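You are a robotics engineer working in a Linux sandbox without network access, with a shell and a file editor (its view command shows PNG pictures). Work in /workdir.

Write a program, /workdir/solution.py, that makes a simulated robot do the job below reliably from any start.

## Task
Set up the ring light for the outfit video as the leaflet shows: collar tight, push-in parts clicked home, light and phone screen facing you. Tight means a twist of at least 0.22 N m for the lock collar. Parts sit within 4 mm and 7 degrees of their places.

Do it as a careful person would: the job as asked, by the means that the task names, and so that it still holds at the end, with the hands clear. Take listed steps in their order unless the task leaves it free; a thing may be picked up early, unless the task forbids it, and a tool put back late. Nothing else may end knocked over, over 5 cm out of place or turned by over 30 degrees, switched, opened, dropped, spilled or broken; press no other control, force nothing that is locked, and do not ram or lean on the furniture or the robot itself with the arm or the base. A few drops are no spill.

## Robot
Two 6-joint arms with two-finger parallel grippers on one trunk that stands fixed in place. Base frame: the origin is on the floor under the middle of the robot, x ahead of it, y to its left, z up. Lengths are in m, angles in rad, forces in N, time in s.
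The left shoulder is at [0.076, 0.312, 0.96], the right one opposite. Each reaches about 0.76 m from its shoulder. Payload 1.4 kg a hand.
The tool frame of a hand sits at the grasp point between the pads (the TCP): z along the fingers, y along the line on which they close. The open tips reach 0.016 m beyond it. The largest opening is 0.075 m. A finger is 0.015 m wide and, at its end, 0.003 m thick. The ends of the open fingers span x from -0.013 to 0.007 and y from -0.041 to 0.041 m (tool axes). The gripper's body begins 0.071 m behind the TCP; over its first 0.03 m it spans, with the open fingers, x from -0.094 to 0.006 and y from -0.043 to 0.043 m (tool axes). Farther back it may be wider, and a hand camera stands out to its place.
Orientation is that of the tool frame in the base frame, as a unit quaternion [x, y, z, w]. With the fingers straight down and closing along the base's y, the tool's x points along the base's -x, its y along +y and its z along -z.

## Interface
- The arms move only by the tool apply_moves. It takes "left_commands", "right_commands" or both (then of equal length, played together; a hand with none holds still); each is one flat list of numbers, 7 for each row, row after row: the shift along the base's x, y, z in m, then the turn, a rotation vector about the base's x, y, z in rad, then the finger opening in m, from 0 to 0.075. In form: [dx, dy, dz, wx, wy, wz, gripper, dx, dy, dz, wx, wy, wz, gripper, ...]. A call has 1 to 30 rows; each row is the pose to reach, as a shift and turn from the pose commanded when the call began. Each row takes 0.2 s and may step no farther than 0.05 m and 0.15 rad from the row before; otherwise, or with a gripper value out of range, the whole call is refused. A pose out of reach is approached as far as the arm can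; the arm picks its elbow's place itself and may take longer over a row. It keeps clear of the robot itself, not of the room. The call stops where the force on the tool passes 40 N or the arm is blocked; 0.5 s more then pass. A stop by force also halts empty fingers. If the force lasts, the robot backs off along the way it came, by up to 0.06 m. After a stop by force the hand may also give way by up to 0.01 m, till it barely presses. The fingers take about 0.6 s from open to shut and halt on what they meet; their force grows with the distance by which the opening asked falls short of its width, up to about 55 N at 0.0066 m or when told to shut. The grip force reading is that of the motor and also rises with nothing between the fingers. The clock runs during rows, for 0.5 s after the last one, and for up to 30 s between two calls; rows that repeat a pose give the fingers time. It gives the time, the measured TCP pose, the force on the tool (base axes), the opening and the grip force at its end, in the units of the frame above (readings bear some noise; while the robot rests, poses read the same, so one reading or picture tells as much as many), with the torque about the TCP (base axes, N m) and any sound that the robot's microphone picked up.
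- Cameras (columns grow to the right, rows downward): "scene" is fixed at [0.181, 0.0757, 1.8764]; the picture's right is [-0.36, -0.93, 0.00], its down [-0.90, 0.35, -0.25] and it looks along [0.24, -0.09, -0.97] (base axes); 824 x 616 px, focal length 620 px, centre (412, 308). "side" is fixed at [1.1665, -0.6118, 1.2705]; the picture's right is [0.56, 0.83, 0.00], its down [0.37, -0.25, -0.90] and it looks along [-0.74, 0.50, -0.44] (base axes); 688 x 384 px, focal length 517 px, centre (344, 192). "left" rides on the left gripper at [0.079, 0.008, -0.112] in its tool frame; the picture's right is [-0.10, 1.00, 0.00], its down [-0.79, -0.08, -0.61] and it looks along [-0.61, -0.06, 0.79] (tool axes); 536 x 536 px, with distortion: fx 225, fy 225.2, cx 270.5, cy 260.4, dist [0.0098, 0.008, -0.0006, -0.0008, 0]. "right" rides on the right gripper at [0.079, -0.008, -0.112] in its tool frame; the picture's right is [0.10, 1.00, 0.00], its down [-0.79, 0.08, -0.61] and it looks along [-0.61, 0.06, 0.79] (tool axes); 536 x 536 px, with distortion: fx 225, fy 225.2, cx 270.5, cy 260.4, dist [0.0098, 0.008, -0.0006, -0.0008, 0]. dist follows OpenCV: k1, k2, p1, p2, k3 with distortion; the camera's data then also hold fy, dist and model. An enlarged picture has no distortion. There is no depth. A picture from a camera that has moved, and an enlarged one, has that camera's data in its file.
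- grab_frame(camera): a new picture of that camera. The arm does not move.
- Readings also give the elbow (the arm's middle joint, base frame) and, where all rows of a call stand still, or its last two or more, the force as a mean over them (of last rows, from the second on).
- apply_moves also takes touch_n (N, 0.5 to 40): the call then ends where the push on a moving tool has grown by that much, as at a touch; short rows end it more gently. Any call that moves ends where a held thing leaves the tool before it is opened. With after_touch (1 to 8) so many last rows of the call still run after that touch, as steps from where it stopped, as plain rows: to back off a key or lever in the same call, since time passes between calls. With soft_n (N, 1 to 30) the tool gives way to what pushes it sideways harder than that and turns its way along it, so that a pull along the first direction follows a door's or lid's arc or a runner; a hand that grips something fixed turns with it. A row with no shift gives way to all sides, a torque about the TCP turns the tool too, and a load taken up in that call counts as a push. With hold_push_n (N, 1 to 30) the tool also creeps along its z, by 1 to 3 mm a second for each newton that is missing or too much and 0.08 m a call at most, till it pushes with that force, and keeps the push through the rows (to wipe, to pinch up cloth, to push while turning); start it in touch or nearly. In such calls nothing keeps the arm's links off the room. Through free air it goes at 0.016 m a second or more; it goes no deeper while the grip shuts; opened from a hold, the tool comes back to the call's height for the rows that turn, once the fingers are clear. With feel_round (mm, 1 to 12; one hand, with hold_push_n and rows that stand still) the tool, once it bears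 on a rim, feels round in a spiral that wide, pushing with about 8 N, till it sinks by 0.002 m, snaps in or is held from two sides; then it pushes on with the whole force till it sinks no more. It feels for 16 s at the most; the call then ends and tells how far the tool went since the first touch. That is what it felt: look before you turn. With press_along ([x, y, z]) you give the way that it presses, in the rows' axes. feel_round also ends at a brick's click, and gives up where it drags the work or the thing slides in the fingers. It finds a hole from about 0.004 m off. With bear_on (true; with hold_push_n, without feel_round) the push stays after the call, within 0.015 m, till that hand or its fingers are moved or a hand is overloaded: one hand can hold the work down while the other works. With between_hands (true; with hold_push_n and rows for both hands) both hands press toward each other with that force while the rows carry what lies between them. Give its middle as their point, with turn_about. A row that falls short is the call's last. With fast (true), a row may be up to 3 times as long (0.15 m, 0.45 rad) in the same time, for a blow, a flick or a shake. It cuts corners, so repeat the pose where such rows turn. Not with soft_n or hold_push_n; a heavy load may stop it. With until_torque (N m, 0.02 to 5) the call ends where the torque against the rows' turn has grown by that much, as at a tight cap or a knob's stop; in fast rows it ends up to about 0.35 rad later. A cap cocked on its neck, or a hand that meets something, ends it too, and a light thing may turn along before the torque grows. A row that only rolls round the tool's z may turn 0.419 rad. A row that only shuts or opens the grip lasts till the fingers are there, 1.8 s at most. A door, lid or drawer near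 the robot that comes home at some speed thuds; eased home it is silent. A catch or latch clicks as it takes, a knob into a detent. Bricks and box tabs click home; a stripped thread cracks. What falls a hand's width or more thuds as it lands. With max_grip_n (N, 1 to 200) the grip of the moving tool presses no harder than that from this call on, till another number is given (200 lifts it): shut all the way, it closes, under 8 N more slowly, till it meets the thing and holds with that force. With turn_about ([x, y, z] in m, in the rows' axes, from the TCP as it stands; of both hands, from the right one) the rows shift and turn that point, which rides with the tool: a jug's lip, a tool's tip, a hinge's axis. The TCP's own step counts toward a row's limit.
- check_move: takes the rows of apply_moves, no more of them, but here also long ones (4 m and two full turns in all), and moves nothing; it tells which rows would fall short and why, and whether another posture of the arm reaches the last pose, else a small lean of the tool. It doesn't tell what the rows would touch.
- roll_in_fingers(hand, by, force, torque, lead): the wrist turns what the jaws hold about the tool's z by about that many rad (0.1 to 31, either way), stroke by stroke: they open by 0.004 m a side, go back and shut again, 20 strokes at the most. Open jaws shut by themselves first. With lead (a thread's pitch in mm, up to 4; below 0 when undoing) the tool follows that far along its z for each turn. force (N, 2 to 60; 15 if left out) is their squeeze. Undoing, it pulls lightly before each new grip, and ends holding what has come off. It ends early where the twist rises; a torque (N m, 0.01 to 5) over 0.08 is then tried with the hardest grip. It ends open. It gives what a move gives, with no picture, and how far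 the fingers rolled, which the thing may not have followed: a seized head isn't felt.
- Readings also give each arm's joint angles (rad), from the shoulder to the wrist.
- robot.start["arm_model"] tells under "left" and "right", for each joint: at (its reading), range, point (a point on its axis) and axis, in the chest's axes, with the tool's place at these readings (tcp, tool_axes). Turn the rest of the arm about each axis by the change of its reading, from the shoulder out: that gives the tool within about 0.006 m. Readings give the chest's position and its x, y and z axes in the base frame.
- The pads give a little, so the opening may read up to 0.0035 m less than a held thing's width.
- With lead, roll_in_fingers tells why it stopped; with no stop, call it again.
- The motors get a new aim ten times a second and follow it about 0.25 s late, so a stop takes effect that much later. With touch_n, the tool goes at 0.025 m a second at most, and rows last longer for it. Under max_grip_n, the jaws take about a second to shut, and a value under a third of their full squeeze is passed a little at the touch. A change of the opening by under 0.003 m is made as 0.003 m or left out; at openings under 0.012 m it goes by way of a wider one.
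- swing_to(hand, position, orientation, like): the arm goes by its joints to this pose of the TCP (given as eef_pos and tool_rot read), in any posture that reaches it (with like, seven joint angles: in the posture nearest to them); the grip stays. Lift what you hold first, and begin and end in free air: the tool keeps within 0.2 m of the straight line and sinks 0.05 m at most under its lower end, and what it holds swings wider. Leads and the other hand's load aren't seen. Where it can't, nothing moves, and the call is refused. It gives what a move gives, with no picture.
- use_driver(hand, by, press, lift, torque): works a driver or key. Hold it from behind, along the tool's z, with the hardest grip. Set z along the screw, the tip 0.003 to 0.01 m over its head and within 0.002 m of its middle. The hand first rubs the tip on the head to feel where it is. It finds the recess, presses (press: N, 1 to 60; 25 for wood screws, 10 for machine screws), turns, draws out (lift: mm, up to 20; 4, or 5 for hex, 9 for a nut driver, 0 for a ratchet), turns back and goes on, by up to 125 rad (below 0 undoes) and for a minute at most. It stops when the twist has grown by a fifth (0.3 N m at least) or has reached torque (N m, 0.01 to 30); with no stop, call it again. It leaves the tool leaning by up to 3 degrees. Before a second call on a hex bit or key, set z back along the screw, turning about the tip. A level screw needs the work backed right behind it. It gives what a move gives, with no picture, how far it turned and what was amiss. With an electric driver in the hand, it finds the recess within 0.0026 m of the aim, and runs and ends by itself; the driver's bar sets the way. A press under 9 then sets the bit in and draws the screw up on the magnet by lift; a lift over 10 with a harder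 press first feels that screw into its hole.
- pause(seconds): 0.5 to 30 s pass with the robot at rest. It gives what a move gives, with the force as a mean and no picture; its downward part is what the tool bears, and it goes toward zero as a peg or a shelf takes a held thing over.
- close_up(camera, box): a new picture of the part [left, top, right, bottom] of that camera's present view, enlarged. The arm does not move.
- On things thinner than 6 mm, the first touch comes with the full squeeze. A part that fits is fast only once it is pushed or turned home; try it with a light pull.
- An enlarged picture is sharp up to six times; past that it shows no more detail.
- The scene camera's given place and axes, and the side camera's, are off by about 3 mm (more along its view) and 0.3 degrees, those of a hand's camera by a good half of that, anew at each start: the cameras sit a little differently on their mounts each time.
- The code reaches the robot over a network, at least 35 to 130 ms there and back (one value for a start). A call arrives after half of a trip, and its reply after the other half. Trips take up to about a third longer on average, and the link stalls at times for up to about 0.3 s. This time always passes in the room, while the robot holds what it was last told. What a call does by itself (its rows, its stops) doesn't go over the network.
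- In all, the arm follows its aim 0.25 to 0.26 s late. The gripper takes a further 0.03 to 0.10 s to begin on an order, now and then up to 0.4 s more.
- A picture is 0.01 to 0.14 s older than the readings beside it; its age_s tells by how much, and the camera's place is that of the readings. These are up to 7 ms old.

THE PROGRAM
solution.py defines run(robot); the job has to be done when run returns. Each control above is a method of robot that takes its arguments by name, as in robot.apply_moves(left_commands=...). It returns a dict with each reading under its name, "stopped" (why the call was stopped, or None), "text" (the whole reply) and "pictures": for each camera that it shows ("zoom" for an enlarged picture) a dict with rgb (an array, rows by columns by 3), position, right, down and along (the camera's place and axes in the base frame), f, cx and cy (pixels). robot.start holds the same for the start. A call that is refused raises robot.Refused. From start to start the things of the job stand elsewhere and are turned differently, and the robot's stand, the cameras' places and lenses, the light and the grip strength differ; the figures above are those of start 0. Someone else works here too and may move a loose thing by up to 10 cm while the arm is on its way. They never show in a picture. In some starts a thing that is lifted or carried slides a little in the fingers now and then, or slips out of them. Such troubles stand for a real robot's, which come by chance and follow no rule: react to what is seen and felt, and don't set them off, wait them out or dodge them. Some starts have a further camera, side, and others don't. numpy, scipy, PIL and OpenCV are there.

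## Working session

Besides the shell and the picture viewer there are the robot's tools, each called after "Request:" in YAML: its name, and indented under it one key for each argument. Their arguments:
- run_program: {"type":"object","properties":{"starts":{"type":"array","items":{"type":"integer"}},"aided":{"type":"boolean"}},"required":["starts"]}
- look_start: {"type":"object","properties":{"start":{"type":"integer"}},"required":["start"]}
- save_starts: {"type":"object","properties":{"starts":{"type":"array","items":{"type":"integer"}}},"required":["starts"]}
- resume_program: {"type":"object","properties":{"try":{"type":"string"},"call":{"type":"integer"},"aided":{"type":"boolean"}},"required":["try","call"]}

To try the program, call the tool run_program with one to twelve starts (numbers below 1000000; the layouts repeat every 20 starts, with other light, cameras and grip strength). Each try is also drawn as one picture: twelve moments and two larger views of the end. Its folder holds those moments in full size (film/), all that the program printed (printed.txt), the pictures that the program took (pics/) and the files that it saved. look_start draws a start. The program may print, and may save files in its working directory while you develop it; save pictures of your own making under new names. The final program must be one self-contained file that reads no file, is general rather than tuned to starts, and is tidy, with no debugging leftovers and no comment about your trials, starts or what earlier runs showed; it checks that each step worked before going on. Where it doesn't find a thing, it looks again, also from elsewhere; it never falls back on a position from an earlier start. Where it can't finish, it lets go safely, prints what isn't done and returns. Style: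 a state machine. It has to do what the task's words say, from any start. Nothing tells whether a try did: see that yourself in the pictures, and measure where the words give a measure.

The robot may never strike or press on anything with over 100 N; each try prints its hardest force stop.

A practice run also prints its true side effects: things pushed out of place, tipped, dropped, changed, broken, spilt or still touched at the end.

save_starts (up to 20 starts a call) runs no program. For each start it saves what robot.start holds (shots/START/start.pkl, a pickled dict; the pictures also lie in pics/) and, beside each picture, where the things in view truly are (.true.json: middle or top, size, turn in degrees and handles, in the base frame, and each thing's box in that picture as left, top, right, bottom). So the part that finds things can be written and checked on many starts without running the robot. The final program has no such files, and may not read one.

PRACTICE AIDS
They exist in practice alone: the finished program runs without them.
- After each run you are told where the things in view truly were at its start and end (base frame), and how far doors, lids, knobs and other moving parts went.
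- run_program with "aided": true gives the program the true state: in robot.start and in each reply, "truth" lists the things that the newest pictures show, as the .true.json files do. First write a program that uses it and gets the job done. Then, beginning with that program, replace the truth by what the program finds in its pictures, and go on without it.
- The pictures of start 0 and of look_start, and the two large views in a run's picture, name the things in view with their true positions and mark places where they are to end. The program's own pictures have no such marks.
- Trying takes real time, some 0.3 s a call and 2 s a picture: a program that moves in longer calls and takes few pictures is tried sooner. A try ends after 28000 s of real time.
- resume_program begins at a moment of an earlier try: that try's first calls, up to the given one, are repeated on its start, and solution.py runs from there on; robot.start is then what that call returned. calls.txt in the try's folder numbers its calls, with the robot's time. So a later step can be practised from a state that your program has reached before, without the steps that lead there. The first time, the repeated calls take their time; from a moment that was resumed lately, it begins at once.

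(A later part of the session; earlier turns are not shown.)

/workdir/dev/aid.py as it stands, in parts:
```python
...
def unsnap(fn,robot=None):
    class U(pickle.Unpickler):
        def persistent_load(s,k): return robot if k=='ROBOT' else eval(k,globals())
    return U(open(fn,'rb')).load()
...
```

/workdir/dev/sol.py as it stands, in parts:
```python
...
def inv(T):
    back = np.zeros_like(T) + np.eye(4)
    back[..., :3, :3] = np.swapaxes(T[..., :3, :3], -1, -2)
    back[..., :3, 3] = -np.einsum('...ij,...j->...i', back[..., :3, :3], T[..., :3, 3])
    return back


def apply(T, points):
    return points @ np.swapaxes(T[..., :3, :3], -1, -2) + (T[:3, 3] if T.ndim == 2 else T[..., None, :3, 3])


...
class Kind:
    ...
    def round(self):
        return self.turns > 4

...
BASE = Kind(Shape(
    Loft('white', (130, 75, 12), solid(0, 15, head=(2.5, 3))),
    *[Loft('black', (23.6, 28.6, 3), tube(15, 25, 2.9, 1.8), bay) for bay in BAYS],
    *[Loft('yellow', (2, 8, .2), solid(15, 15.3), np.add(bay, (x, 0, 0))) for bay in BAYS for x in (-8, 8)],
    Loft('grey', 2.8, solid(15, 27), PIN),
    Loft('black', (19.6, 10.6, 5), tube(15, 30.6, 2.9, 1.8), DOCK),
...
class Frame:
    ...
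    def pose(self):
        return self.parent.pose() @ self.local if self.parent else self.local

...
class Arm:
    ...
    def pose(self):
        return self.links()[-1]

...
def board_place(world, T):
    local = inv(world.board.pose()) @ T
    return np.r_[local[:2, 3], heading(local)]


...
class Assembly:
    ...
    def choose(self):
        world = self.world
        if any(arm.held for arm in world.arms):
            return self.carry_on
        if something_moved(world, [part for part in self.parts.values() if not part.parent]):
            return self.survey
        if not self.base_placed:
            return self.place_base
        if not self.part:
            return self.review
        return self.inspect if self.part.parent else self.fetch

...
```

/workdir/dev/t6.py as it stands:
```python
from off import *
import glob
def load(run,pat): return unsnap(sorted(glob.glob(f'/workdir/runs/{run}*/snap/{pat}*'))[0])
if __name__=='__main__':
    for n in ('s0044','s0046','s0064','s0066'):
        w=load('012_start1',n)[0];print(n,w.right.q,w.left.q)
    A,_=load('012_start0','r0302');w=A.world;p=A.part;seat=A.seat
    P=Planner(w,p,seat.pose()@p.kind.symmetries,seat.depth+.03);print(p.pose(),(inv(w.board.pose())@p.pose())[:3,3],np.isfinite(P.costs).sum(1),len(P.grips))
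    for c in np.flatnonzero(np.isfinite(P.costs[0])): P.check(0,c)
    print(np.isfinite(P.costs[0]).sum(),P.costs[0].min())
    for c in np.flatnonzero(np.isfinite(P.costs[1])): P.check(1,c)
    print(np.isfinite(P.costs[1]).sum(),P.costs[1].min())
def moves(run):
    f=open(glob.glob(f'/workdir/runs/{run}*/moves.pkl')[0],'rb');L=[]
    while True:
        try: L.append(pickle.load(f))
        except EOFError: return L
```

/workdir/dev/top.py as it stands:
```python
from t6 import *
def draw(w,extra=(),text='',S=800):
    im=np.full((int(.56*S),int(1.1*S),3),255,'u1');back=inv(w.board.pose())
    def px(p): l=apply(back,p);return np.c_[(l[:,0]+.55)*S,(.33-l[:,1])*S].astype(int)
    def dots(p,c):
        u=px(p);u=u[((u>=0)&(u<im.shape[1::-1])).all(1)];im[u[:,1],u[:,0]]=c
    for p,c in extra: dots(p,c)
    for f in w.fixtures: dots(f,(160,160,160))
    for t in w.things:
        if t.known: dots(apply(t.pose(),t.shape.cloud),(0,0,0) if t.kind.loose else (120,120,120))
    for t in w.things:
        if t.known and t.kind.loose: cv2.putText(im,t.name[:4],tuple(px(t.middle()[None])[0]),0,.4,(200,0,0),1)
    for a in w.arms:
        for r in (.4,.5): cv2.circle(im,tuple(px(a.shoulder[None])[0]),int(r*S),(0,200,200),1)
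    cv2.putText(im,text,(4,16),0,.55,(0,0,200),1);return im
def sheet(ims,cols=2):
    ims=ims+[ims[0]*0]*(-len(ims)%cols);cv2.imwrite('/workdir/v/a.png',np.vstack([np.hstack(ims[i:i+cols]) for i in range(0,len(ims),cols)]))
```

View /workdir/v/a.png

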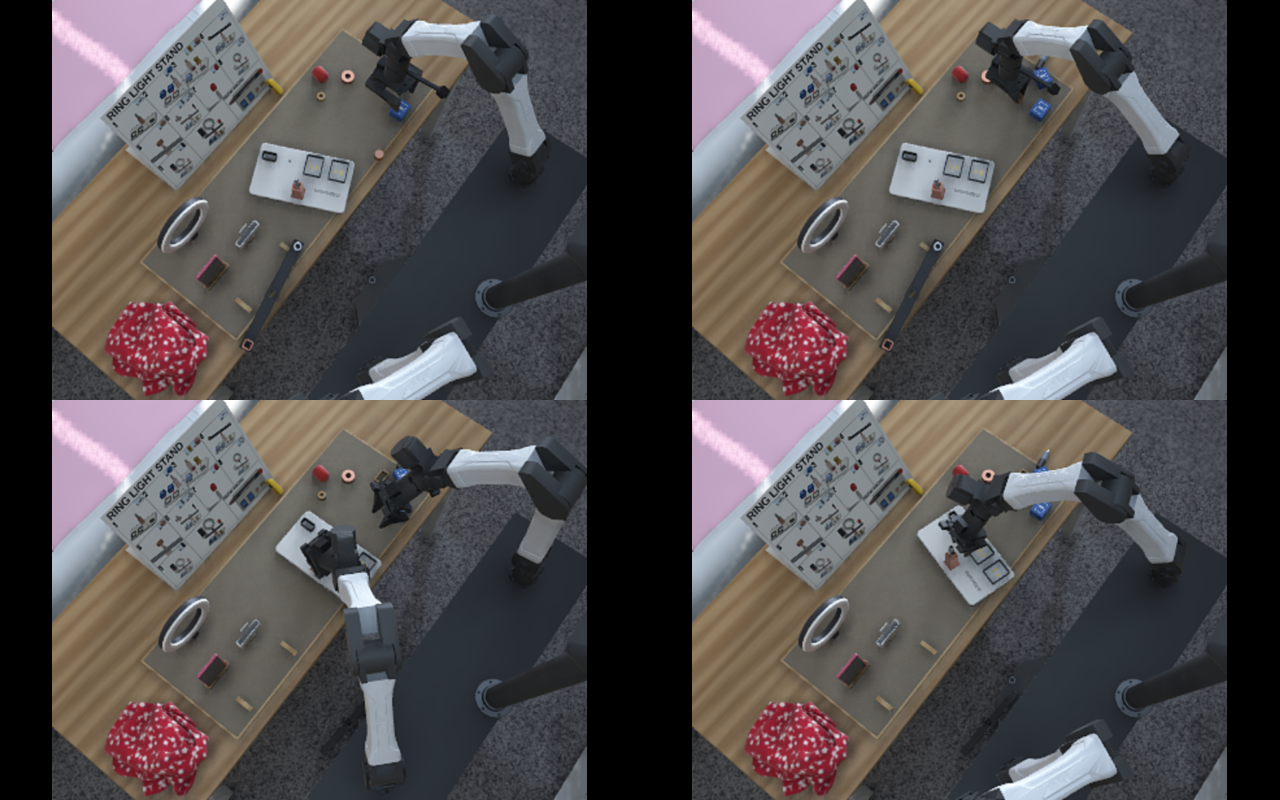

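```bash
cd /workdir/runs; for r in 037_start22 037_start23 037_start29 037_start31 037_start27 027_start21; do echo == $r; grep -E ' slide |SLIDE|40 N|scene board' $r/log.txt | sed -e 's/place_base //; s/(the readings.*//; s/cpu.*//' | tail -n +4 | cut -c1-150 | grep -v 'move [a-z]* 3 slide' ; done
```

```text
== 037_start22
#119   move right 8 slide at [434. -33. 782.] short [ 4.9 -2.4 -1.3] 1.7deg F [ 8.  2. -4.] w30.7 push [-7. -1.  6.]
#120 SLIDE miss [  2.22   5.49 -13.08] tilt [ 0.02 -0.    1.  ] z 0.7290000061933213
#121   move right 8 slide at [424. -23. 784.] short [ 5.4  0.8 -3.9] 3.7deg F [-4. -6.  2.] w32.5 push [0. 0. 6.]
#127 SLIDE miss [   5.28   -1.71 -207.9 ] tilt [ 0.   -0.01  1.  ] z 0.731345755434044
#128 SAYS ['stopped in row 5 (right hand): the force on the tool passed its limit at 40 N 
#129   move right 8 slide at [423.   6. 786.] short [ 37.9 -14.1  -5.7] 30.2deg F [-0. -0. -2.] w31.7 push [0. 0. 6.]
#136   scene board ok  q0.59 s1 n551 moved [-2.8 -0.9  0.6] 0.1deg 
#137   scene board ok  q0.64 s1 n601 moved [-0.5  0.3  0.2] 0.1deg 
#158   move left 8 slide at [436.  -2. 783.] short [ 6.5 -2.5 -2.9] 3.3deg F [-0. -2. -4.] w32.0 push [0. 0. 6.]
#159 SLIDE miss [   5.27    3.5  -149.48] tilt [ 0. -0.  1.] z 0.7326521016013757
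#160   move left 8 slide at [481.   4. 787.] short [ -1.7 -13.8  -7.5] 4.3deg F [-5.  4. -2.] w30.7 push [0. 0. 6.]
#161 SLIDE miss [   9.55   -6.67 -177.63] tilt [0.01 0.01 1.  ] z 0.7297028352754592
#162 SAYS ['stopped in row 5 (left hand): the force on the tool passed its limit at 40 N 
#163   move left 7 slide at [500.   5. 786.] short [ -3.2 -43.7  -6.7] 26.3deg F [ 1. -1. -1.] w29.9 push [0. 0. 6.]
#170   scene board ok  q0.58 s1 n517 moved [ 2.9 -2.1  0.3] 0.2deg 
#171   scene board ok  q0.64 s1 n610 moved [-0.4  0.2  0.2] 0.1deg 
#193   move right 8 slide at [495. -13. 785.] short [ 1.1 -5.1 -5.3] 2.3deg F [ 3.  1. -6.] w31.7 push [0. 0. 6.]
#194 SLIDE miss [  -0.86   -4.61 -166.25] tilt [-0.02 -0.01  1.  ] z 0.7304548489049232
#195   move right 7 slide at [502. -30. 785.] short [  3.8 -17.3  -4.9] 3.8deg F [-6. -2. -1.] w31.7 push [0. 0. 6.]
#196 SLIDE miss [   3.35   10.14 -141.77] tilt [-0.01 -0.    1.  ] z 0.7291238469328726
#197   move right 7 slide at [477. -71. 785.] short [ -2.1 -16.4  -4.6] 3.9deg F [ 2.  4. -1.] w29.9 push [-6. -4.  6.]
#198 SLIDE miss [  3.25   4.13 -14.83] tilt [0.   0.01 1.  ] z 0.727865243826549
#205   scene board ok  q0.57 s0 n531 moved [-0.6 -1.6  0.2] 0.1deg 
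#206   scene board ok  q0.61 s1 n602 moved [-0.5  0.1  0.2] 0.1deg 
== 037_start23
#64   move right 7 slide at [ 462. -174.  785.] short [-3.9  2.3 -5.1] 2.1deg F [-4. -1. -4.] w31.6 push [0. 0. 6.]
#65 SLIDE miss [ -1.29  -8.24 136.47] tilt [0.01 0.01 1.  ] z 0.7316126081547827
#66   move right 7 slide at [ 494. -162.  788.] short [-16.9   8.5  -9.1] 4.3deg F [-5. -2. -2.] w29.7 push [0. 0. 6.]
#67 SLIDE miss [ -7.96  -7.84 141.26] tilt [0.01 0.   1.  ] z 0.7312374228818829
#68   move right 6 slide at [ 506. -121.  793.] short [-25.7  -3.1 -14. ] 6.9deg F [-4.  0. -4.] w26.9 push [0. 0. 6.]
#69 SLIDE miss [  2.06 -12.19  50.95] tilt [0.   0.01 1.  ] z 0.7307769372719841
#70   move right 6 slide at [ 448. -100.  800.] short [  2.1 -10.1 -20.4] 6.3deg F [10. -0.  0.] w10.0 push [-7. -0.  6.]
#71 SLIDE miss [  4.26  18.47 140.73] tilt [0.02 0.01 1.  ] z 0.730321063756265
#102 SLIDE miss [ 4.47 -1.92 69.96] tilt [0. 0. 1.] z 0.7326546213481417
#109   scene board ok  q0.67 s0 n561 moved [-0.4  1.7 -0.5] 0.1deg 
#110   scene board ok  q0.58 s0 n545 moved [ 0.1 -0.1 -0.6] 0.1deg 
#130   move right 2 slide at [ 466. -122.  785.] short [-4.9 -2.9 -5.5] 1.8deg F [ 3.  3. -6.] w30.3 push [0. 0. 6.]
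#131 SLIDE miss [ 4.92 -1.41 30.74] tilt [-0. -0.  1.] z 0.7314413136197233
#138   scene board ok  q0.66 s0 n559 moved [-0.1  0.  -0.3] 0.0deg 
#139   scene board ok  q0.56 s0 n560 moved [ 0.1 -0.2 -0.4] 0.0deg 
== 037_start29
#84   move left 7 slide at [538.  61. 787.] short [-18.5  -9.1  -8. ] 4.6deg F [ 8.  6. -7.] w30.4 push [-4. -6.  6.]
#85 SLIDE miss [ 10.43 -24.6  -87.88] tilt [ 0.01 -0.    1.  ] z 0.7344192815186347
#92   scene board ok  q0.61 s1 n532 moved [-4.3 -2.7 -0.7] 0.1deg 
#93   scene board ok  q0.57 s1 n615 moved [ 0.1 -0.5 -0.5] 0.1deg 
#115   move left 8 slide at [501.  16. 784.] short [-10.2  -7.3  -5.4] 2.1deg F [ 2.  9. -1.] w30.4 push [-4. -5.  6.]
#116 SLIDE miss [  8.27 -15.39 -29.14] tilt [-0.    0.01  1.  ] z 0.7318369745934937
#118   move left 8 slide at [438. -55. 787.] short [-8.1 -5.3 -7.9] 2.8deg F [ 3. -4. -1.] w30.1 push [-4. -5.  6.]
#125   scene board ok  q0.63 s2 n591 moved [-4.5 -4.7 -0.5] 0.1deg 
#126   scene board ok  q0.58 s1 n588 moved [-0.1 -0.5 -0.3] 0.1deg 
#146   move left 7 slide at [455. -58. 783.] short [-1.8 -3.8 -4.8] 3.0deg F [-2.  2. -5.] w32.5 push [0. 0. 6.]
#151 SLIDE miss [   4.72  -11.87 -184.61] tilt [-0.01  0.01  1.  ] z 0.7335541827695855
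#152 SAYS ['stopped in row 5 (left hand): the force on the tool passed its limit at 40 N 
#153   move left 6 slide at [470. -57. 784.] short [ -3.4 -26.6  -3.7] 19.2deg F [ 2. -2. -2.] w31.6 push [0. 0. 6.]
#160   scene board ok  q0.63 s0 n599 moved [ 0.5 -0.5 -0.4] 0.0deg 
#161   scene board ok  q0.59 s1 n594 moved [-0.  -0.4 -0.3] 0.1deg 
#184   move right 7 slide at [472. -68. 785.] short [-2.4 -1.7 -5.5] 0.7deg F [ 3.  0. -6.] w31.3 push [0. 0. 6.]
#185 SLIDE miss [  -1.77   -7.64 -108.18] tilt [-0.02 -0.01  1.  ] z 0.73145799887707
#186   move right 7 slide at [473. -83. 785.] short [  6.1 -10.3  -6.2] 4.0deg F [ 0.  1. -3.] w32.9 push [0. 0. 6.]
#188 SLIDE miss [  -2.5     8.87 -199.45] tilt [-0.02  0.    1.  ] z 0.7307461507910913
#189   move right 6 slide at [ 465. -105.  784.] short [  1.5 -16.6  -5.2] 5.6deg F [2. 2. 1.] w31.3 push [-6. -3.  6.]
#190 SLIDE miss [   2.51    7.33 -106.83] tilt [0.   0.01 1.  ] z 0.7291996579443003
#197   scene board ok  q0.63 s0 n585 moved [-0.3 -0.4 -0.3] 0.1deg 
#198   scene board ok  q0.58 s1 n611 moved [-0.  -0.3 -0.3] 0.1deg 
#222 SLIDE miss [-7.26 -5.92 -4.89] tilt [-0.01  0.    1.  ] z 0.7301311144610173
#229   scene board ok  q0.63 s0 n603 moved [-0.1  0.1 -0.2] 0.0deg 
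#230   scene board ok  q0.58 s0 n636 moved [ 0.1 -0.3 -0.4] 0.1deg 
== 037_start31
#41   move right 7 slide at [484.  -2. 783.] short [-1.3 -0.3 -3. ] 1.3deg F [ 5.  2. -6.] w31.0 push [0. 0. 6.]
#42 SLIDE miss [ -1.03  -2.72 -88.68] tilt [ 0. -0.  1.] z 0.7307757382727671
#43   move right 7 slide at [493. -18. 784.] short [ 7.9 -5.2 -4.7] 3.2deg F [-2. -2. -5.] w31.7 push [0. 0. 6.]
#44 SLIDE miss [  -3.61   11.16 -146.2 ] tilt [-0.  0.  1.] z 0.7302763625541625
#45   move right 6 slide at [510. -31. 786.] short [  2.8 -17.6  -5.9] 3.0deg F [-5. -2. -7.] w30.6 push [0. 0. 6.]
#46 SLIDE miss [  9.64   7.01 -77.86] tilt [-0.    0.01  1.  ] z 0.7296080400887519
#47   move right 6 slide at [470. -46. 787.] short [ -3.  -10.7  -6.9] 2.4deg F [ 4. -2. -3.] w29.2 push [-7.  0.  6.]
#48 SLIDE miss [ 0.35 -1.04 43.55] tilt [0.01 0.01 1.  ] z 0.7289869998215925
#55   scene board ok  q0.67 s0 n563 moved [-2.   0.4  0.1] 0.2deg 
#56   scene board ok  q0.57 s0 n646 moved [ 0.  -0.1  0.6] 0.1deg 
== 037_start27
#83   move left 8 slide at [493. -26. 789.] short [-5.8 -5.1 -9.5] 2.0deg F [ 0. 10. -6.] w30.0 push [-1. -7.  6.]
#84 SLIDE miss [  5.99 -12.72 -61.21] tilt [-0.    0.01  1.  ] z 0.7331165764719276
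#85   move left 8 slide at [507. -40. 792.] short [ -6.4  -8.1 -12.1] 3.6deg F [ 3. -2. -5.] w34.0 push [0. 0. 6.]
#90 SLIDE miss [   2.52    0.5  -131.88] tilt [-0.    0.01  1.  ] z 0.7295755192794167
#91 SAYS ['stopped in row 8 (left hand): the force on the tool passed its limit at 40 N 
#92   move left 8 slide at [534. -58. 791.] short [ -4.7 -11.1  -9.5] 4.1deg F [ 1. -1. -2.] w31.8 push [0. 0. 6.]
#99   scene board ok  q0.67 s1 n471 moved [ 1.3 -4.3 -0.8] 0.1deg 
#100   scene board ok  q0.56 s1 n609 moved [-0.2 -0.5 -0.5] 0.1deg 
#123   move right 7 slide at [532. -52. 786.] short [ 2.7 -6.1 -7.4] 2.9deg F [ 4.  1. -5.] w32.2 push [0. 0. 6.]
#128 SLIDE miss [  -4.28   -0.23 -226.28] tilt [-0.01  0.    1.  ] z 0.7303381784608578
#129   move right 7 slide at [551. -67. 788.] short [ -1.9 -19.3  -7.7] 3.7deg F [-5. -2. -5.] w30.7 push [0. 0. 6.]
#130 SLIDE miss [ 10.22   3.07 -89.23] tilt [-0.02  0.01  1.  ] z 0.7307024584012612
#131   move right 7 slide at [ 523. -111.  788.] short [ -9.6 -17.8  -8.1] 4.3deg F [0. 5. 0.] w28.9 push [-6. -4.  6.]
#132 SLIDE miss [  4.86   0.2  -18.3 ] tilt [-0.    0.02  1.  ] z 0.7286461031469852
#139   scene board ok  q0.67 s0 n560 moved [-0.8 -1.4 -0.4] 0.2deg 
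#140   scene board ok  q0.57 s1 n645 moved [-0.2 -0.3 -0.4] 0.0deg 
== 027_start21
#42   move right 8 slide at [ 460. -178.  784.] short [-7.5  4.  -4.2] 2.0deg F [ 0. -2. -5.] w30.6 push [0. 0. 6.]
#43 SLIDE miss [ -4.19 -10.98  78.45] tilt [0. 0. 1.] z 0.730433610523128
#44   move right 7 slide at [ 471. -165.  786.] short [-0.3  3.5 -6.7] 3.6deg F [ 1. -1. -6.] w30.8 push [0. 0. 6.]
#45 SLIDE miss [ -1.86   6.01 119.51] tilt [-0.01  0.01  1.  ] z 0.7307553656196624
#46   move right 7 slide at [ 508. -140.  788.] short [-19.3   4.7  -8.9] 5.1deg F [-0. -2. -4.] w28.7 push [0. 0. 6.]
#47 SLIDE miss [ -3.1  -15.55 112.73] tilt [ 0.01 -0.    1.  ] z 0.7298210104331881
#48   move right 7 slide at [461. -96. 792.] short [ -2.8 -12.2 -12.7] 4.2deg F [ 4. -1. -2.] w24.8 push [-7.  2.  6.]
#49 SLIDE miss [ 4.18 10.17 -7.35] tilt [0.02 0.   1.  ] z 0.7297197314263146
#56   scene board ok  q0.57 s1 n340 moved [-1.1  2.8  0.9] 0.2deg 
#57   scene board ok  q0.65 s1 n444 moved [-0.4  0.1  0.4] 0.1deg 
```

```bash
cd /workdir/dev; cat > /tmp/t.py <<'EOF'
from top import *
import aid,sol,re
aid.log=sol.log=lambda *a:None
ims=[]
for run,ns in (('037_start22',(120,127,135,159,161,169)),('037_start29',(151,159,185,188)),('037_start27',(97,128)),('037_start31',(42,44,46)),('037_start23',(65,67))):
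    for n in ns:
        f=sorted(glob.glob(f'/workdir/runs/{run}/snap/s*'));f=[x for x in f if int(os.path.basename(x)[1:5])>n][0];w=unsnap(f)[0]
        base=[t for t in w.things if t.kind is BASE][0];p=apply(inv(w.board.pose())@base.pose(),BASE.shape.lofts[0].vertices)
        print(run,n,(board_place(w,base.pose())*[1e3,1e3,57.3]).round(),'y',(p[:,1].min()*1e3).round(),(p[:,1].max()*1e3).round());ims.append(draw(w,text=f'{run[-2:]} {n}',S=420))
sheet(ims,4)
EOF
./py /tmp/t.py
```

```text
037_start22 120 [ 18. -54. 149.] y -181.0 74.0
037_start22 127 [-16. -51. 156.] y -169.0 67.0
037_start22 135 [ -6. -60. 144.] y -192.0 72.0
037_start22 159 [  3. -42.  82.] y -180.0 95.0
037_start22 161 [  5. -20.  87.] y -154.0 113.0
037_start22 169 [ -3. -35.  73.] y -178.0 109.0
037_start29 151 [ 83. -25.  78.] y -165.0 116.0
037_start29 159 [ 81. -37.  69.] y -182.0 107.0
037_start29 185 [ 82. -60.  18.] y -169.0 49.0
037_start29 188 [100. -74.   8.] y -164.0 17.0
037_start27 97 [ 88. -40.  73.] y -184.0 103.0
037_start27 128 [ 77. -50.  16.] y -155.0 55.0
037_start31 42 [ 35. -47.  29.] y -171.0 77.0
037_start31 44 [ 30. -38.   4.] y -121.0 45.0
037_start31 46 [ 47. -82.   4.] y -165.0 0.0
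037_start23 65 [ 45. -36. -47.] y -178.0 105.0
037_start23 67 [ 33. -35. -18.] y -144.0 73.0
```

View /workdir/v/a.png

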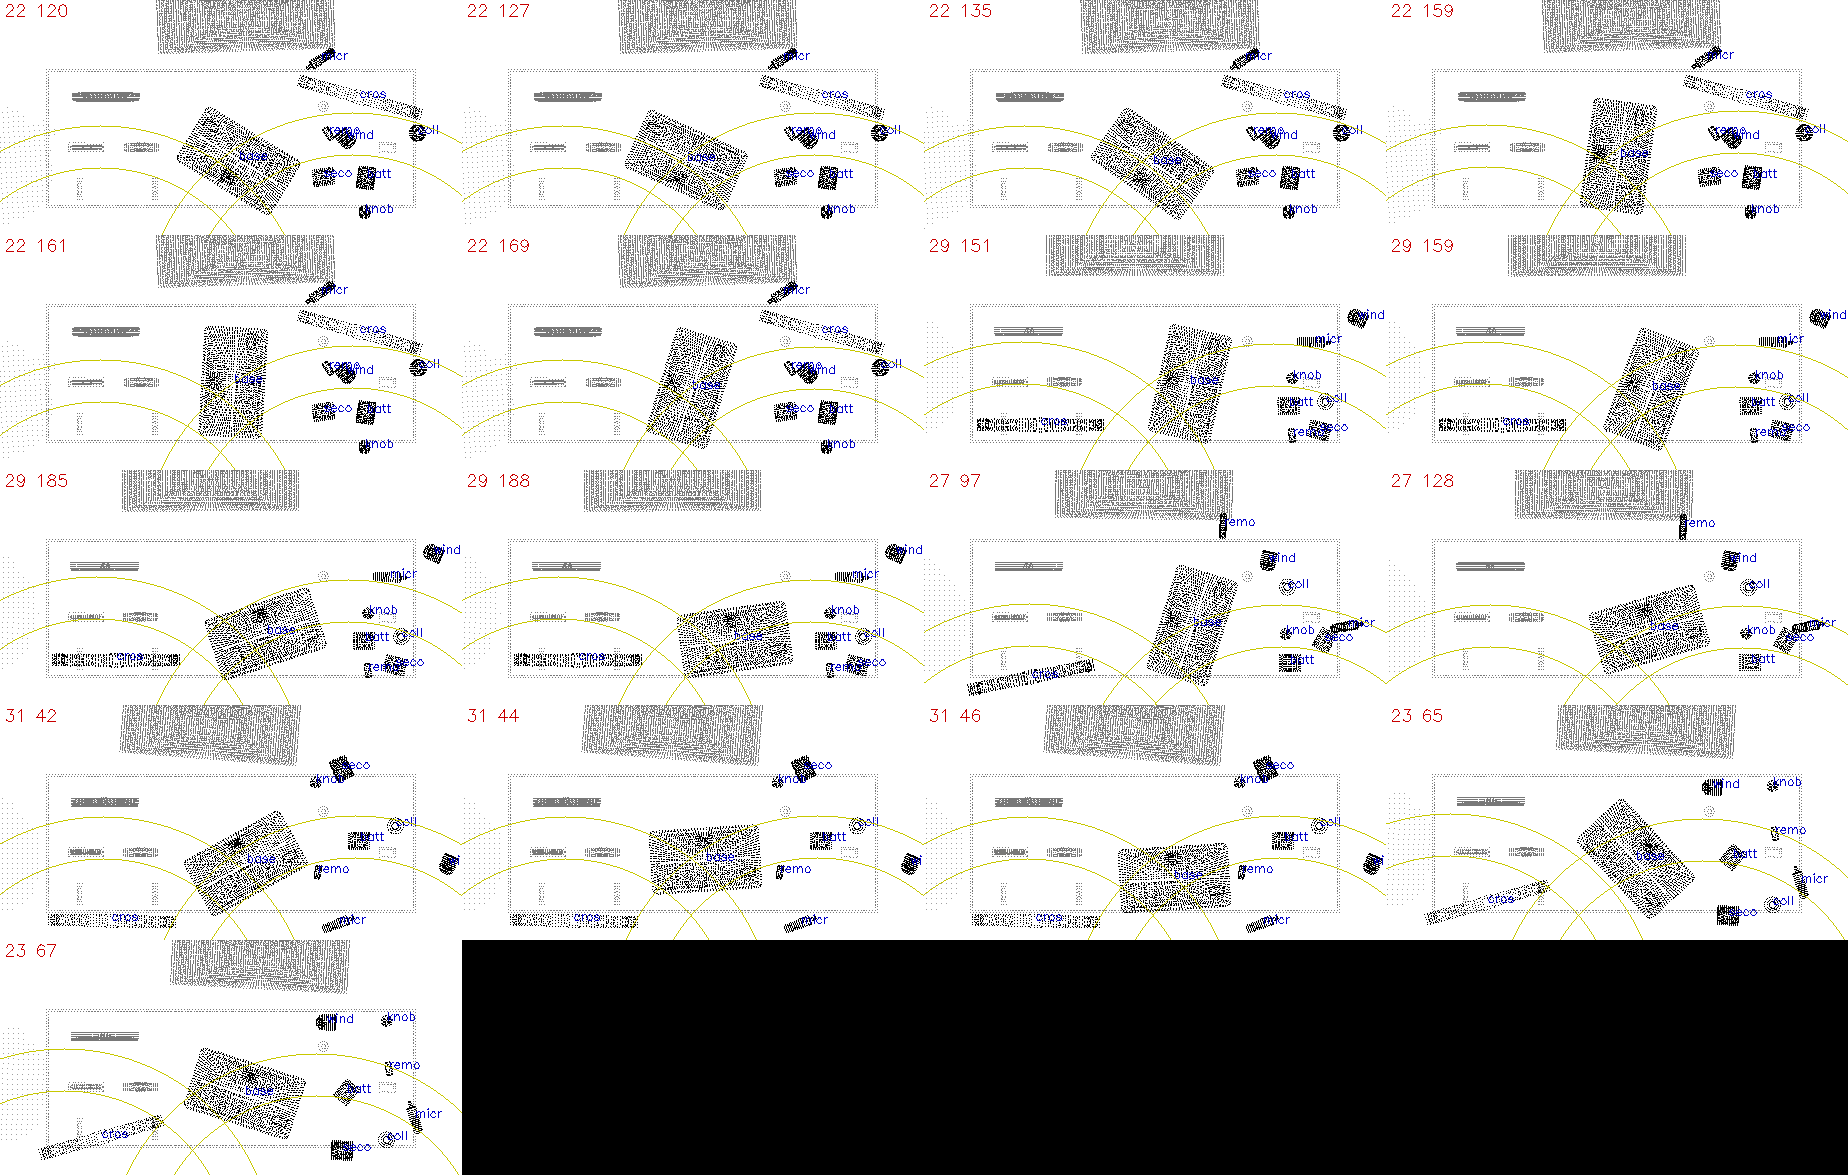

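```bash
cd /workdir/src; wc -l *; cat i_slide.py
```

```text
   167 a_math.py
   367 b_shapes.py
   344 c_world.py
   216 d_arm.py
   250 e_scene.py
   206 f_plan.py
   284 g_find.py
   294 h_work.py
   167 i_slide.py
    88 j_screw.py
   254 k_job.py
  2637 total
# ---------------------------------------------------------------------------------------------------------------------
# The base is too heavy to lift, so it is slid and turned by its post. Its places are (x, y, yaw) on the board.

PLATE = np.array([.13, .075])
SWEEP_ROOM = .016
WORK_ROOM = .022
SLIDE_LIFT = 6.
SLIDE_FRICTION = 7.
FRICTION_RADIUS = .12


def on_board(world, places):
    return world.board.pose() @ shift(places * [1, 1, 0]) @ turn(2, places[..., 2])


def board_place(world, T):
    local = inv(world.board.pose()) @ T
    return np.r_[local[:2, 3], heading(local)]


def stretch(way):
    """How far a change of place takes the plate's rim."""
    return norm(way[..., :2]) + FRICTION_RADIUS * abs(way[..., 2])


def course_through(*places, spacing=.012):
    legs = [np.linspace(a, b, int(stretch(b - a) / spacing) + 2)[1:] for a, b in zip(places, places[1:]) if stretch(b - a) > MM]
    return np.concatenate([[places[0]], *legs])


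def plate_gaps(places, points):
    """Distances of points on the board from the plate, at each of its places."""
    away = points[:, :2] - places[:, None, :2]
    c, s = np.cos(places[:, 2:]), np.sin(places[:, 2:])
    local = np.stack([c * away[..., 0] + s * away[..., 1], c * away[..., 1] - s * away[..., 0]], -1)
    return norm((abs(local) - PLATE + .012).clip(0)) - .012


def swept_points(world, course):
    """Points over all the floor that the plate passes on its course."""
    x, y = np.meshgrid(np.linspace(-1, 1, 24), np.linspace(-1, 1, 16))
    plate = np.c_[np.c_[x.ravel(), y.ravel()] * (PLATE + SWEEP_ROOM), np.full(x.size, .012)]
    return apply(on_board(world, course[::-2]), plate).reshape(-1, 3)


def working_cost(world, places):
    """How awkward the arms will find a base that stands at these places."""
    T = on_board(world, places)
    post, socket = (apply(T, np.array([[x, POST[1], 0]]) * MM)[:, 0, :2] for x in (0, -SOCKET))
    reaches = np.c_[norm(post - world.right.shoulder[:2]) - .45, norm(socket - world.left.shoulder[:2]) - .52,
                    norm(post - world.left.shoulder[:2]) - .61].clip(0)
    return reaches @ [25, 15, 25] + reaches ** 2 @ [250, 100, 250]


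def slide_plan(world, base):
    """The cheapest course that brings the base round to the front and within easy reach, and the things in its way."""
    start, back = board_place(world, base.pose()), inv(world.board.pose())
    others = [thing for thing in world.things if thing.known and thing is not base and not thing.rides_on(base)]
    outlines = []
    for thing in others:
        points = apply(back @ thing.pose(), thing.shape.cloud)
        points = points[points[:, 2] > .003]
        outlines.append(points[np.unique(np.round(points[:, :2] / .008), axis=0, return_index=True)[1]])
    points, firsts = np.concatenate(outlines), np.cumsum([0] + [len(outline) for outline in outlines[:-1]])
    prices = np.array([{CROSSBAR: 4.}.get(thing.kind, 1.5 if thing.kind.loose else 1e3) + 3 * thing.moves for thing in others])
    leeway = plate_gaps(start[None], points)[0] - .003

    def met(places, room):
        return np.logical_or.reduceat((plate_gaps(places, points) < np.minimum(room, leeway)).any(0), firsts)

    def swept(a, b):
        return met(course_through(a, b, spacing=.025), SWEEP_ROOM)

    def grid(xs, ys):
        return np.array([(x, y, 0) for x in xs for y in ys]) * MM

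    goals = np.r_[grid(range(10, 200, 15), range(-85, 50, 15)), [np.clip(start * [1, 1, 0], [0, -.095, 0], [.2, .06, 0])]]
    crowding = np.logical_or.reduceat(plate_gaps(goals, points) < WORK_ROOM * (goals != goals[-1]).any(1)[:, None] * .3
                                      + WORK_ROOM * .7, firsts, 1)
    goal_costs = working_cost(world, goals)
    likely = np.argsort(goal_costs + crowding @ prices)[:40]
    pivots = [start * [1, 1, 0]] + list(grid(range(-10, 141, 25), range(-50, 41, 15)) if abs(start[2]) > .15 else [])
    offers = []
    for pivot, yaw in itertools.product(pivots, (start[2], start[2] - np.sign(start[2]) * 2 * PI)):
        if abs(yaw) < 4:
            first, turned = np.r_[start[:2], yaw], np.r_[pivot[:2], yaw]
            before = swept(first, turned) | swept(turned, pivot)
            toll = 2 * (stretch(turned - first) + stretch(pivot - turned)) + .2 * abs(yaw) * working_cost(world, pivot[None])[0]
            if before @ prices < 1e3:
                offers += [(toll + 2 * stretch(goals[k] - pivot) + goal_costs[k], before | crowding[k], (first, turned, pivot, goals[k]))
                           for k in likely]
    best = np.inf, None, None
    for cost, hit, places in sorted(offers, key=lambda offer: offer[0] + offer[1] @ prices):
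        if cost + hit @ prices >= best[0]:
            break
        hit = hit | swept(*places[2:])
        best = min(best, (cost + hit @ prices, hit, places), key=lambda offer: offer[0])
    if best[0] > 1e3:
        raise Setback('the base is hemmed in')
    return course_through(*best[2]), [thing for thing, hit in zip(others, best[1]) if hit]


def slide_grip(world, base, course):
    """The arm and grip that take the base farthest along its course, and how many places of it they cover."""
    grips, widths, costs, _ = base.kind.grips
    spanning = (costs == 0) & (-.78 < grips[:, 2, 2]) & (grips[:, 2, 2] < -.3)
    grips, widths = grips[spanning] @ shift(.006 * UP), widths[spanning]
    tools = on_board(world, course)[:, None] @ grips
    cloud, offers = world.obstacles(without=[thing for thing in world.things if thing is base or thing.rides_on(base)]), []
    for arm in world.arms:
        strains = strain(arm.solve(tools))
        strains[0] = np.maximum(strains[0], strain(arm.solve(backed(tools[0], STAND_OFF))))
        covered = np.logical_and.accumulate(strains < 4.5)
        for k in np.flatnonzero(covered[1]):
            count = covered[:, k].sum()
            cost = strains[:count, k].mean() + world.snag_costs(tools[0, k]) - count - 8 * (count == len(course))
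            offers.append((cost, arm, k, count))
    found = []
    for cost, arm, k, count in sorted(offers, key=lambda offer: offer[0]):
        if found and cost > min(offer[0] for offer in found):
            break

        def clear(T, opening=widths[k]):
            return world.gap(arm.body(arm.true_links(arm.solve(T)), opening), cloud) > .012

        if clear(backed(tools[0, k], STAND_OFF), OPEN):
            cut = next((n for n in range(count) if not clear(tools[n, k])), count)
            while cut > 1 and not (np.isfinite(strain(arm.solve(backed(tools[cut - 1, k], STAND_OFF))))
                                   and clear(backed(tools[cut - 1, k], STAND_OFF), OPEN)):
                cut -= 1
            if cut > 1:
                found.append((cost + count - cut + 8 * (cut < count == len(course)), Leg(arm, grips[k], widths[k]), cut))
    if not found:
        raise Setback('no grip can slide the base')
    return min(found, key=lambda offer: offer[0])[1:]


def slide(hands, base, leg, course):
    """Drag the base through the course, a stretch at a time, easing its weight and allowing for friction."""
    world, arm = hands.world, leg.arm
    hands.grip(base, leg)
    lag = np.zeros(3)
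    for part in np.array_split(np.arange(1, len(course)), -(-len(course) // 7)):
        places = np.r_[course[part[0] - 1:part[-1] + 1], course[part[-1:]]]
        ways = np.diff(places, axis=0)
        ways[-1] = ways[-2]
        places = places[1:] + np.outer(np.linspace(0, 1, len(places))[1:], lag)
        pushes = []
        for T, way in zip(on_board(world, places), unit(ways * [1, 1, FRICTION_RADIUS]) * SLIDE_FRICTION):
            pushes.append(wrench(world.board.pose()[:3, :2] @ way[:2], T[:3, 3], way[2] * FRICTION_RADIUS * UP)
                          + wrench(SLIDE_LIFT * UP, (T @ leg.grip)[:3, 3]))
        path = arm.solve(on_board(world, places) @ leg.grip)
        if not np.isfinite(strain(path)).all() or arm.follow(path, pushes=pushes, free=False):
            break
        base.loosen(3, 4, about=arm.pose()[:3, 3])
        hands.check_hold(arm)
        miss = course[part[-1]] - board_place(world, base.pose())
        miss[2] = (miss[2] + PI) % (2 * PI) - PI
        log('SLIDE miss', miss * 1e3, 'tilt', base.pose()[:3, 2], 'z', base.pose()[2, 3])
        if norm(miss[:2]) > .025:
            break
        lag = (lag + .7 * miss).clip([-.02, -.02, -.25], [.02, .02, .25])
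    arm.follow(arm.straight(on_board(world, board_place(world, base.pose())) @ leg.grip, count=3), free=False)
    hands.let_go(arm)
    base.put(on_board(world, board_place(world, base.pose())), [6, 6, .7], [.4, .4, 3])
    if not world.look(arm.camera, base):
        raise Setback('the base is not where it was slid to')
```

```bash
cd /workdir/src; cat k_job.py
```

```text
# ---------------------------------------------------------------------------------------------------------------------
# The job, as a state machine: each state does its piece of work and returns the next state

QUARTERS = np.arange(8) * PI / 4
MOST_SETBACKS = 8
MOST_STATES = 250
MOST_PRESSES = 2
PARTS = {'base': BASE, 'ring light': RING, 'phone': PHONE, 'cradle': CRADLE, 'crossbar': CROSSBAR, 'battery': BATTERY,
         'second battery': BATTERY, 'remote': REMOTE, 'collar': COLLAR, 'knob': KNOB, 'windshield': WINDSHIELD,
         'microphone': MICROPHONE}


class Assembly:
    def __init__(self, robot):
        self.world = world = World(robot)
        self.hands = Hands(world)
        self.parts = parts = {name: world.add(name, kind) for name, kind in PARTS.items()}
        self.base = base = parts['base']
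        self.seats = {
            parts['battery']: Seat(base, (*BAYS[0][:2], 17), .008),
            parts['second battery']: Seat(base, (*BAYS[1][:2], 17), .008),
            parts['remote']: Seat(base, (*DOCK[:2], 16), .0146, False),
            parts['knob']: Seat(base, (*PIN[:2], 16), .011),
            parts['crossbar']: Seat(base, (*POST[:2], 74.5), .0545, False),
            parts['collar']: Seat(base, (*POST[:2], 96), .033, False),
            parts['cradle']: Seat(parts['crossbar'], (-SOCKET, 0, 12), .014),
            parts['microphone']: Seat(parts['crossbar'], (SOCKET, 0, 12), .014),
            parts['windshield']: Seat(parts['microphone'], (0, 0, 46), .032),
            parts['ring light']: Seat(base, (*POST[:2], 111.5), .0175),
            parts['phone']: Seat(parts['cradle'], (0, 0, 17.6), .0228, False, .007, True)}
        self.done, self.doubts = set(), []
        self.stowed = self.calibrated = self.base_placed = self.clicked = False
        self.leg, self.setbacks, self.presses = None, 0, 0

    @property
    def part(self):
        """The next part in the leaflet's order."""
        return next((part for part in self.seats if part not in self.done), None)

    @property
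    def seat(self):
        return self.seats[self.part]

    def run(self):
        state, trouble = self.survey, 'it takes too many steps'
        for _ in range(MOST_STATES):
            try:
                state = state()
            except (Setback, self.world.robot.Refused) as setback:
                state, trouble = self.recover, setback
                self.setbacks += 1
                print(f'Setback: {trouble}.')
            if state is None or self.setbacks > MOST_SETBACKS:
                break
        if state:
            self.give_up(trouble)

    def survey(self):
        """With the arms out of the way, find all that isn't where it was last seen."""
        world = self.world
        if not self.stowed:
            self.stowed = True
            world.stow()
        for arm in world.arms:
            world.park(arm)
        if not world.board.known:
            find_room(world)
        for part in self.parts.values():
            if part.known and not part.parent and world.misses(part, 3):
                part.known = False
        if not self.base.known:
            self.base_placed = False
        seek(world, world.scene, self.parts.values())
        if self.base.known and not self.calibrated:
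            self.hands.calibrate(self.base)
            self.calibrated = True
        return self.choose if all(part.known for part in self.parts.values()) else self.search

    def search(self):
        """Look for what is missing with the hands' cameras, from one spot over the table after another."""
        world = self.world
        for spot in SEARCH_SPOTS:
            point = apply(world.board.pose(), np.array(spot))
            arm = world.visit(point, .3, lambda ways, _: 4 * ways[:, 2])
            if arm and not seek(world, arm.camera, self.parts.values()):
                return self.survey
        raise Setback('no camera finds the ' + ', '.join(name for name, part in self.parts.items() if not part.known))

    def choose(self):
        world = self.world
        if any(arm.held for arm in world.arms):
            return self.carry_on
        if something_moved(world, [part for part in self.parts.values() if not part.parent]):
            return self.survey
        if not self.base_placed:
            return self.place_base
        if not self.part:
            return self.review
        return self.inspect if self.part.parent else self.fetch

    def place_base(self):
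        """One step toward having the base face front within easy reach: clear its way, or slide it."""
        world, base = self.world, self.base
        course, in_the_way = slide_plan(world, base)
        if norm(course[0, :2] - course[-1, :2]) < .02 and abs(course[0, 2]) < .06 and not in_the_way:
            self.base_placed = True
        elif in_the_way:
            self.set_aside(in_the_way[0], swept_points(world, course))
        else:
            leg, count = slide_grip(world, base, course)
            slide(self.hands, base, leg, course[:count])
            for thing in world.things:
                if thing.known and not thing.parent and thing not in (base, world.leaflet):
                    thing.loosen([4, 4, 0], [0, 0, .4])
            world.park(leg.arm)
            look_at_board(world, world.scene)
            return self.survey
        return self.choose

    def plan_leg(self, thing, goals, *terms):
        """The next leg of a thing's way to one of the goals, or None if a neighbour that hindered it was moved instead."""
        world, plans = self.world, []
        tries = [{}] + [{'makeshift': True}] * (thing.kind.loose and thing.kind is not CROSSBAR)
        tries += [{**tries[-1], 'without': other} for other in self.parts.values()
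                  if other.kind.loose and other not in (thing, self.base) and not other.parent and other.moves < 2 and thing.near(other)]
        for options in tries:
            planner = Planner(world, thing, goals, *terms, **options)
            price = planner.solve(lambda: free_places(world, thing, thing.kind.rests, QUARTERS, 3))
            plans.append((price + (RELAY_COST + 3) * ('without' in options), planner, options.get('without')))
            if not planner.awkward():
                break
        _, planner, neighbour = min(plans, key=lambda plan: plan[0])
        if neighbour:
            return self.set_aside(neighbour, apply(thing.pose() @ planner.leg().grip, hand_hulls(OPEN).cloud))
        return planner.leg()

    def set_aside(self, thing, keep_out):
        world = self.world
        thing.moves += 1
        examine(world, thing)
        places, costs = free_places(world, thing, [thing.kind.lying(thing.pose())], np.arange(24) * PI / 12, 2, keep_out)
        leg = self.plan_leg(thing, places, LIFT, costs)
        if leg:
            self.hands.relay(thing, leg, places[leg.goal] if leg.stopover is None else leg.stopover)

    def seating(self):
        """The goals and terms for planning the present part's way into its seat."""
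        return self.seat.pose() @ self.part.kind.symmetries, self.seat.depth + .03, 0., True

    def fetch(self):
        """Take the part up: for its seat, or to set it down where a better grip can be had."""
        part = self.part
        if part.kind.loose:
            examine(self.world, part)
        leg = self.plan_leg(part, *self.seating())
        if leg and leg.stopover is None:
            self.hands.take(part, leg)
            self.leg = leg
            return self.insert
        if leg:
            self.hands.relay(part, leg, leg.stopover)
        return self.choose

    def carry_on(self):
        """A part is still in hand after a setback: try its seat again, or else put it down."""
        thing = next(arm.held for arm in self.world.arms if arm.held)
        if thing is self.part and self.base_placed and (self.setbacks % 2 or not thing.kind.loose):
            planner = Planner(self.world, thing, *self.seating())
            if np.isfinite(planner.solve()):
                self.leg = planner.leg()
                return self.insert
        self.hands.put_away(thing)
        return self.choose

    def insert(self):
        part, seat, arm = self.part, self.seat, self.leg.arm
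        self.clicked, self.presses = self.hands.insert(arm, seat, part.kind.symmetries[self.leg.goal]), 0
        self.hands.let_go(arm, seat)
        return self.inspect

    def inspect(self):
        """See whether the part sits in its seat, and whether it is home."""
        world, part, seat = self.world, self.part, self.seat
        arm = self.leg.arm
        seen = not arm.parked() and part in world.look(arm.camera, seat.host, part) or self.hands.second_look(part, seat.host)
        height = self.hands.height_over(part, seat)
        log('SEATED', part.name, seen, self.clicked, (inv(seat.host.pose()) @ part.pose())[:3, 3] * 1e3, 'tilt %.1f' % np.degrees(seat.offsets(part)[2]))
        if not seen or not (self.clicked or seat.holds(part)):
            part.hang_on(None)
            part.known = seen
            raise Setback(f'the {part.name} is not in its seat')
        if part.kind is COLLAR:
            return self.screw
        if not self.clicked and (seat.clicks or height > seat.slack) or seat.backrest and seat.lean(part) < -.05:
            if self.presses < MOST_PRESSES:
                return self.press
            self.doubts.append(f'the {part.name} ' + ('did not click' if seat.clicks else 'does not sit well'))
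        return self.tick_off

    def press(self):
        self.presses += 1
        self.clicked, self.leg = self.hands.press(self.part, self.seat)
        log('PRESSED', self.clicked)
        return self.inspect

    def screw(self):
        screw_down(self.world, self.part)
        return self.tick_off

    def tick_off(self):
        self.done.add(self.part)
        self.setbacks, self.world.snags = 0, []
        return self.choose

    def recover(self):
        """Get both hands clear of the work, keeping hold of what they still have, and look again."""
        for arm in self.world.arms:
            if not arm.parked():
                self.world.snags.append(arm.pose())
            if self.part and arm.held is self.part and self.seat.holds(self.part):
                self.clicked = self.world.clicked
                self.hands.let_go(arm, self.seat)
            self.hands.get_clear(arm)
        return self.survey

    def review(self):
        """With the hands clear, make sure that nothing has come off and that the stand faces front."""
        world = self.world
        for arm in world.arms:
            world.park(arm)
        chart = Chart(world, world.scene)
        for part in self.seats:
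            if world.misses(part, 1) and not self.hands.second_look(part, part.parent):
                if not find(world, world.scene, part, chart.spots(part)) or part.parent:
                    self.doubts.append(f'the {part.name} is not to be seen')
                    part.known = True
                else:
                    self.done.discard(part)
                    raise Setback(f'the {part.name} has come off')
        for arm in world.arms:
            world.park(arm)
        print('The stand is set up' + (', but ' + ' and '.join(self.doubts) if self.doubts else '') + '.')

    def give_up(self, trouble):
        """Put down what is held, draw the hands back and tell what is left."""
        for arm in self.world.arms:
            for step in (self.hands.get_clear, lambda arm: arm.held and self.hands.put_away(arm.held), self.world.park):
                with contextlib.suppress(Setback, self.world.robot.Refused):
                    step(arm)
        print(f'Stopped, as {trouble}. Not done:', ', '.join(part.name for part in self.seats if part not in self.done))


def run(robot):
    Assembly(robot).run()
```

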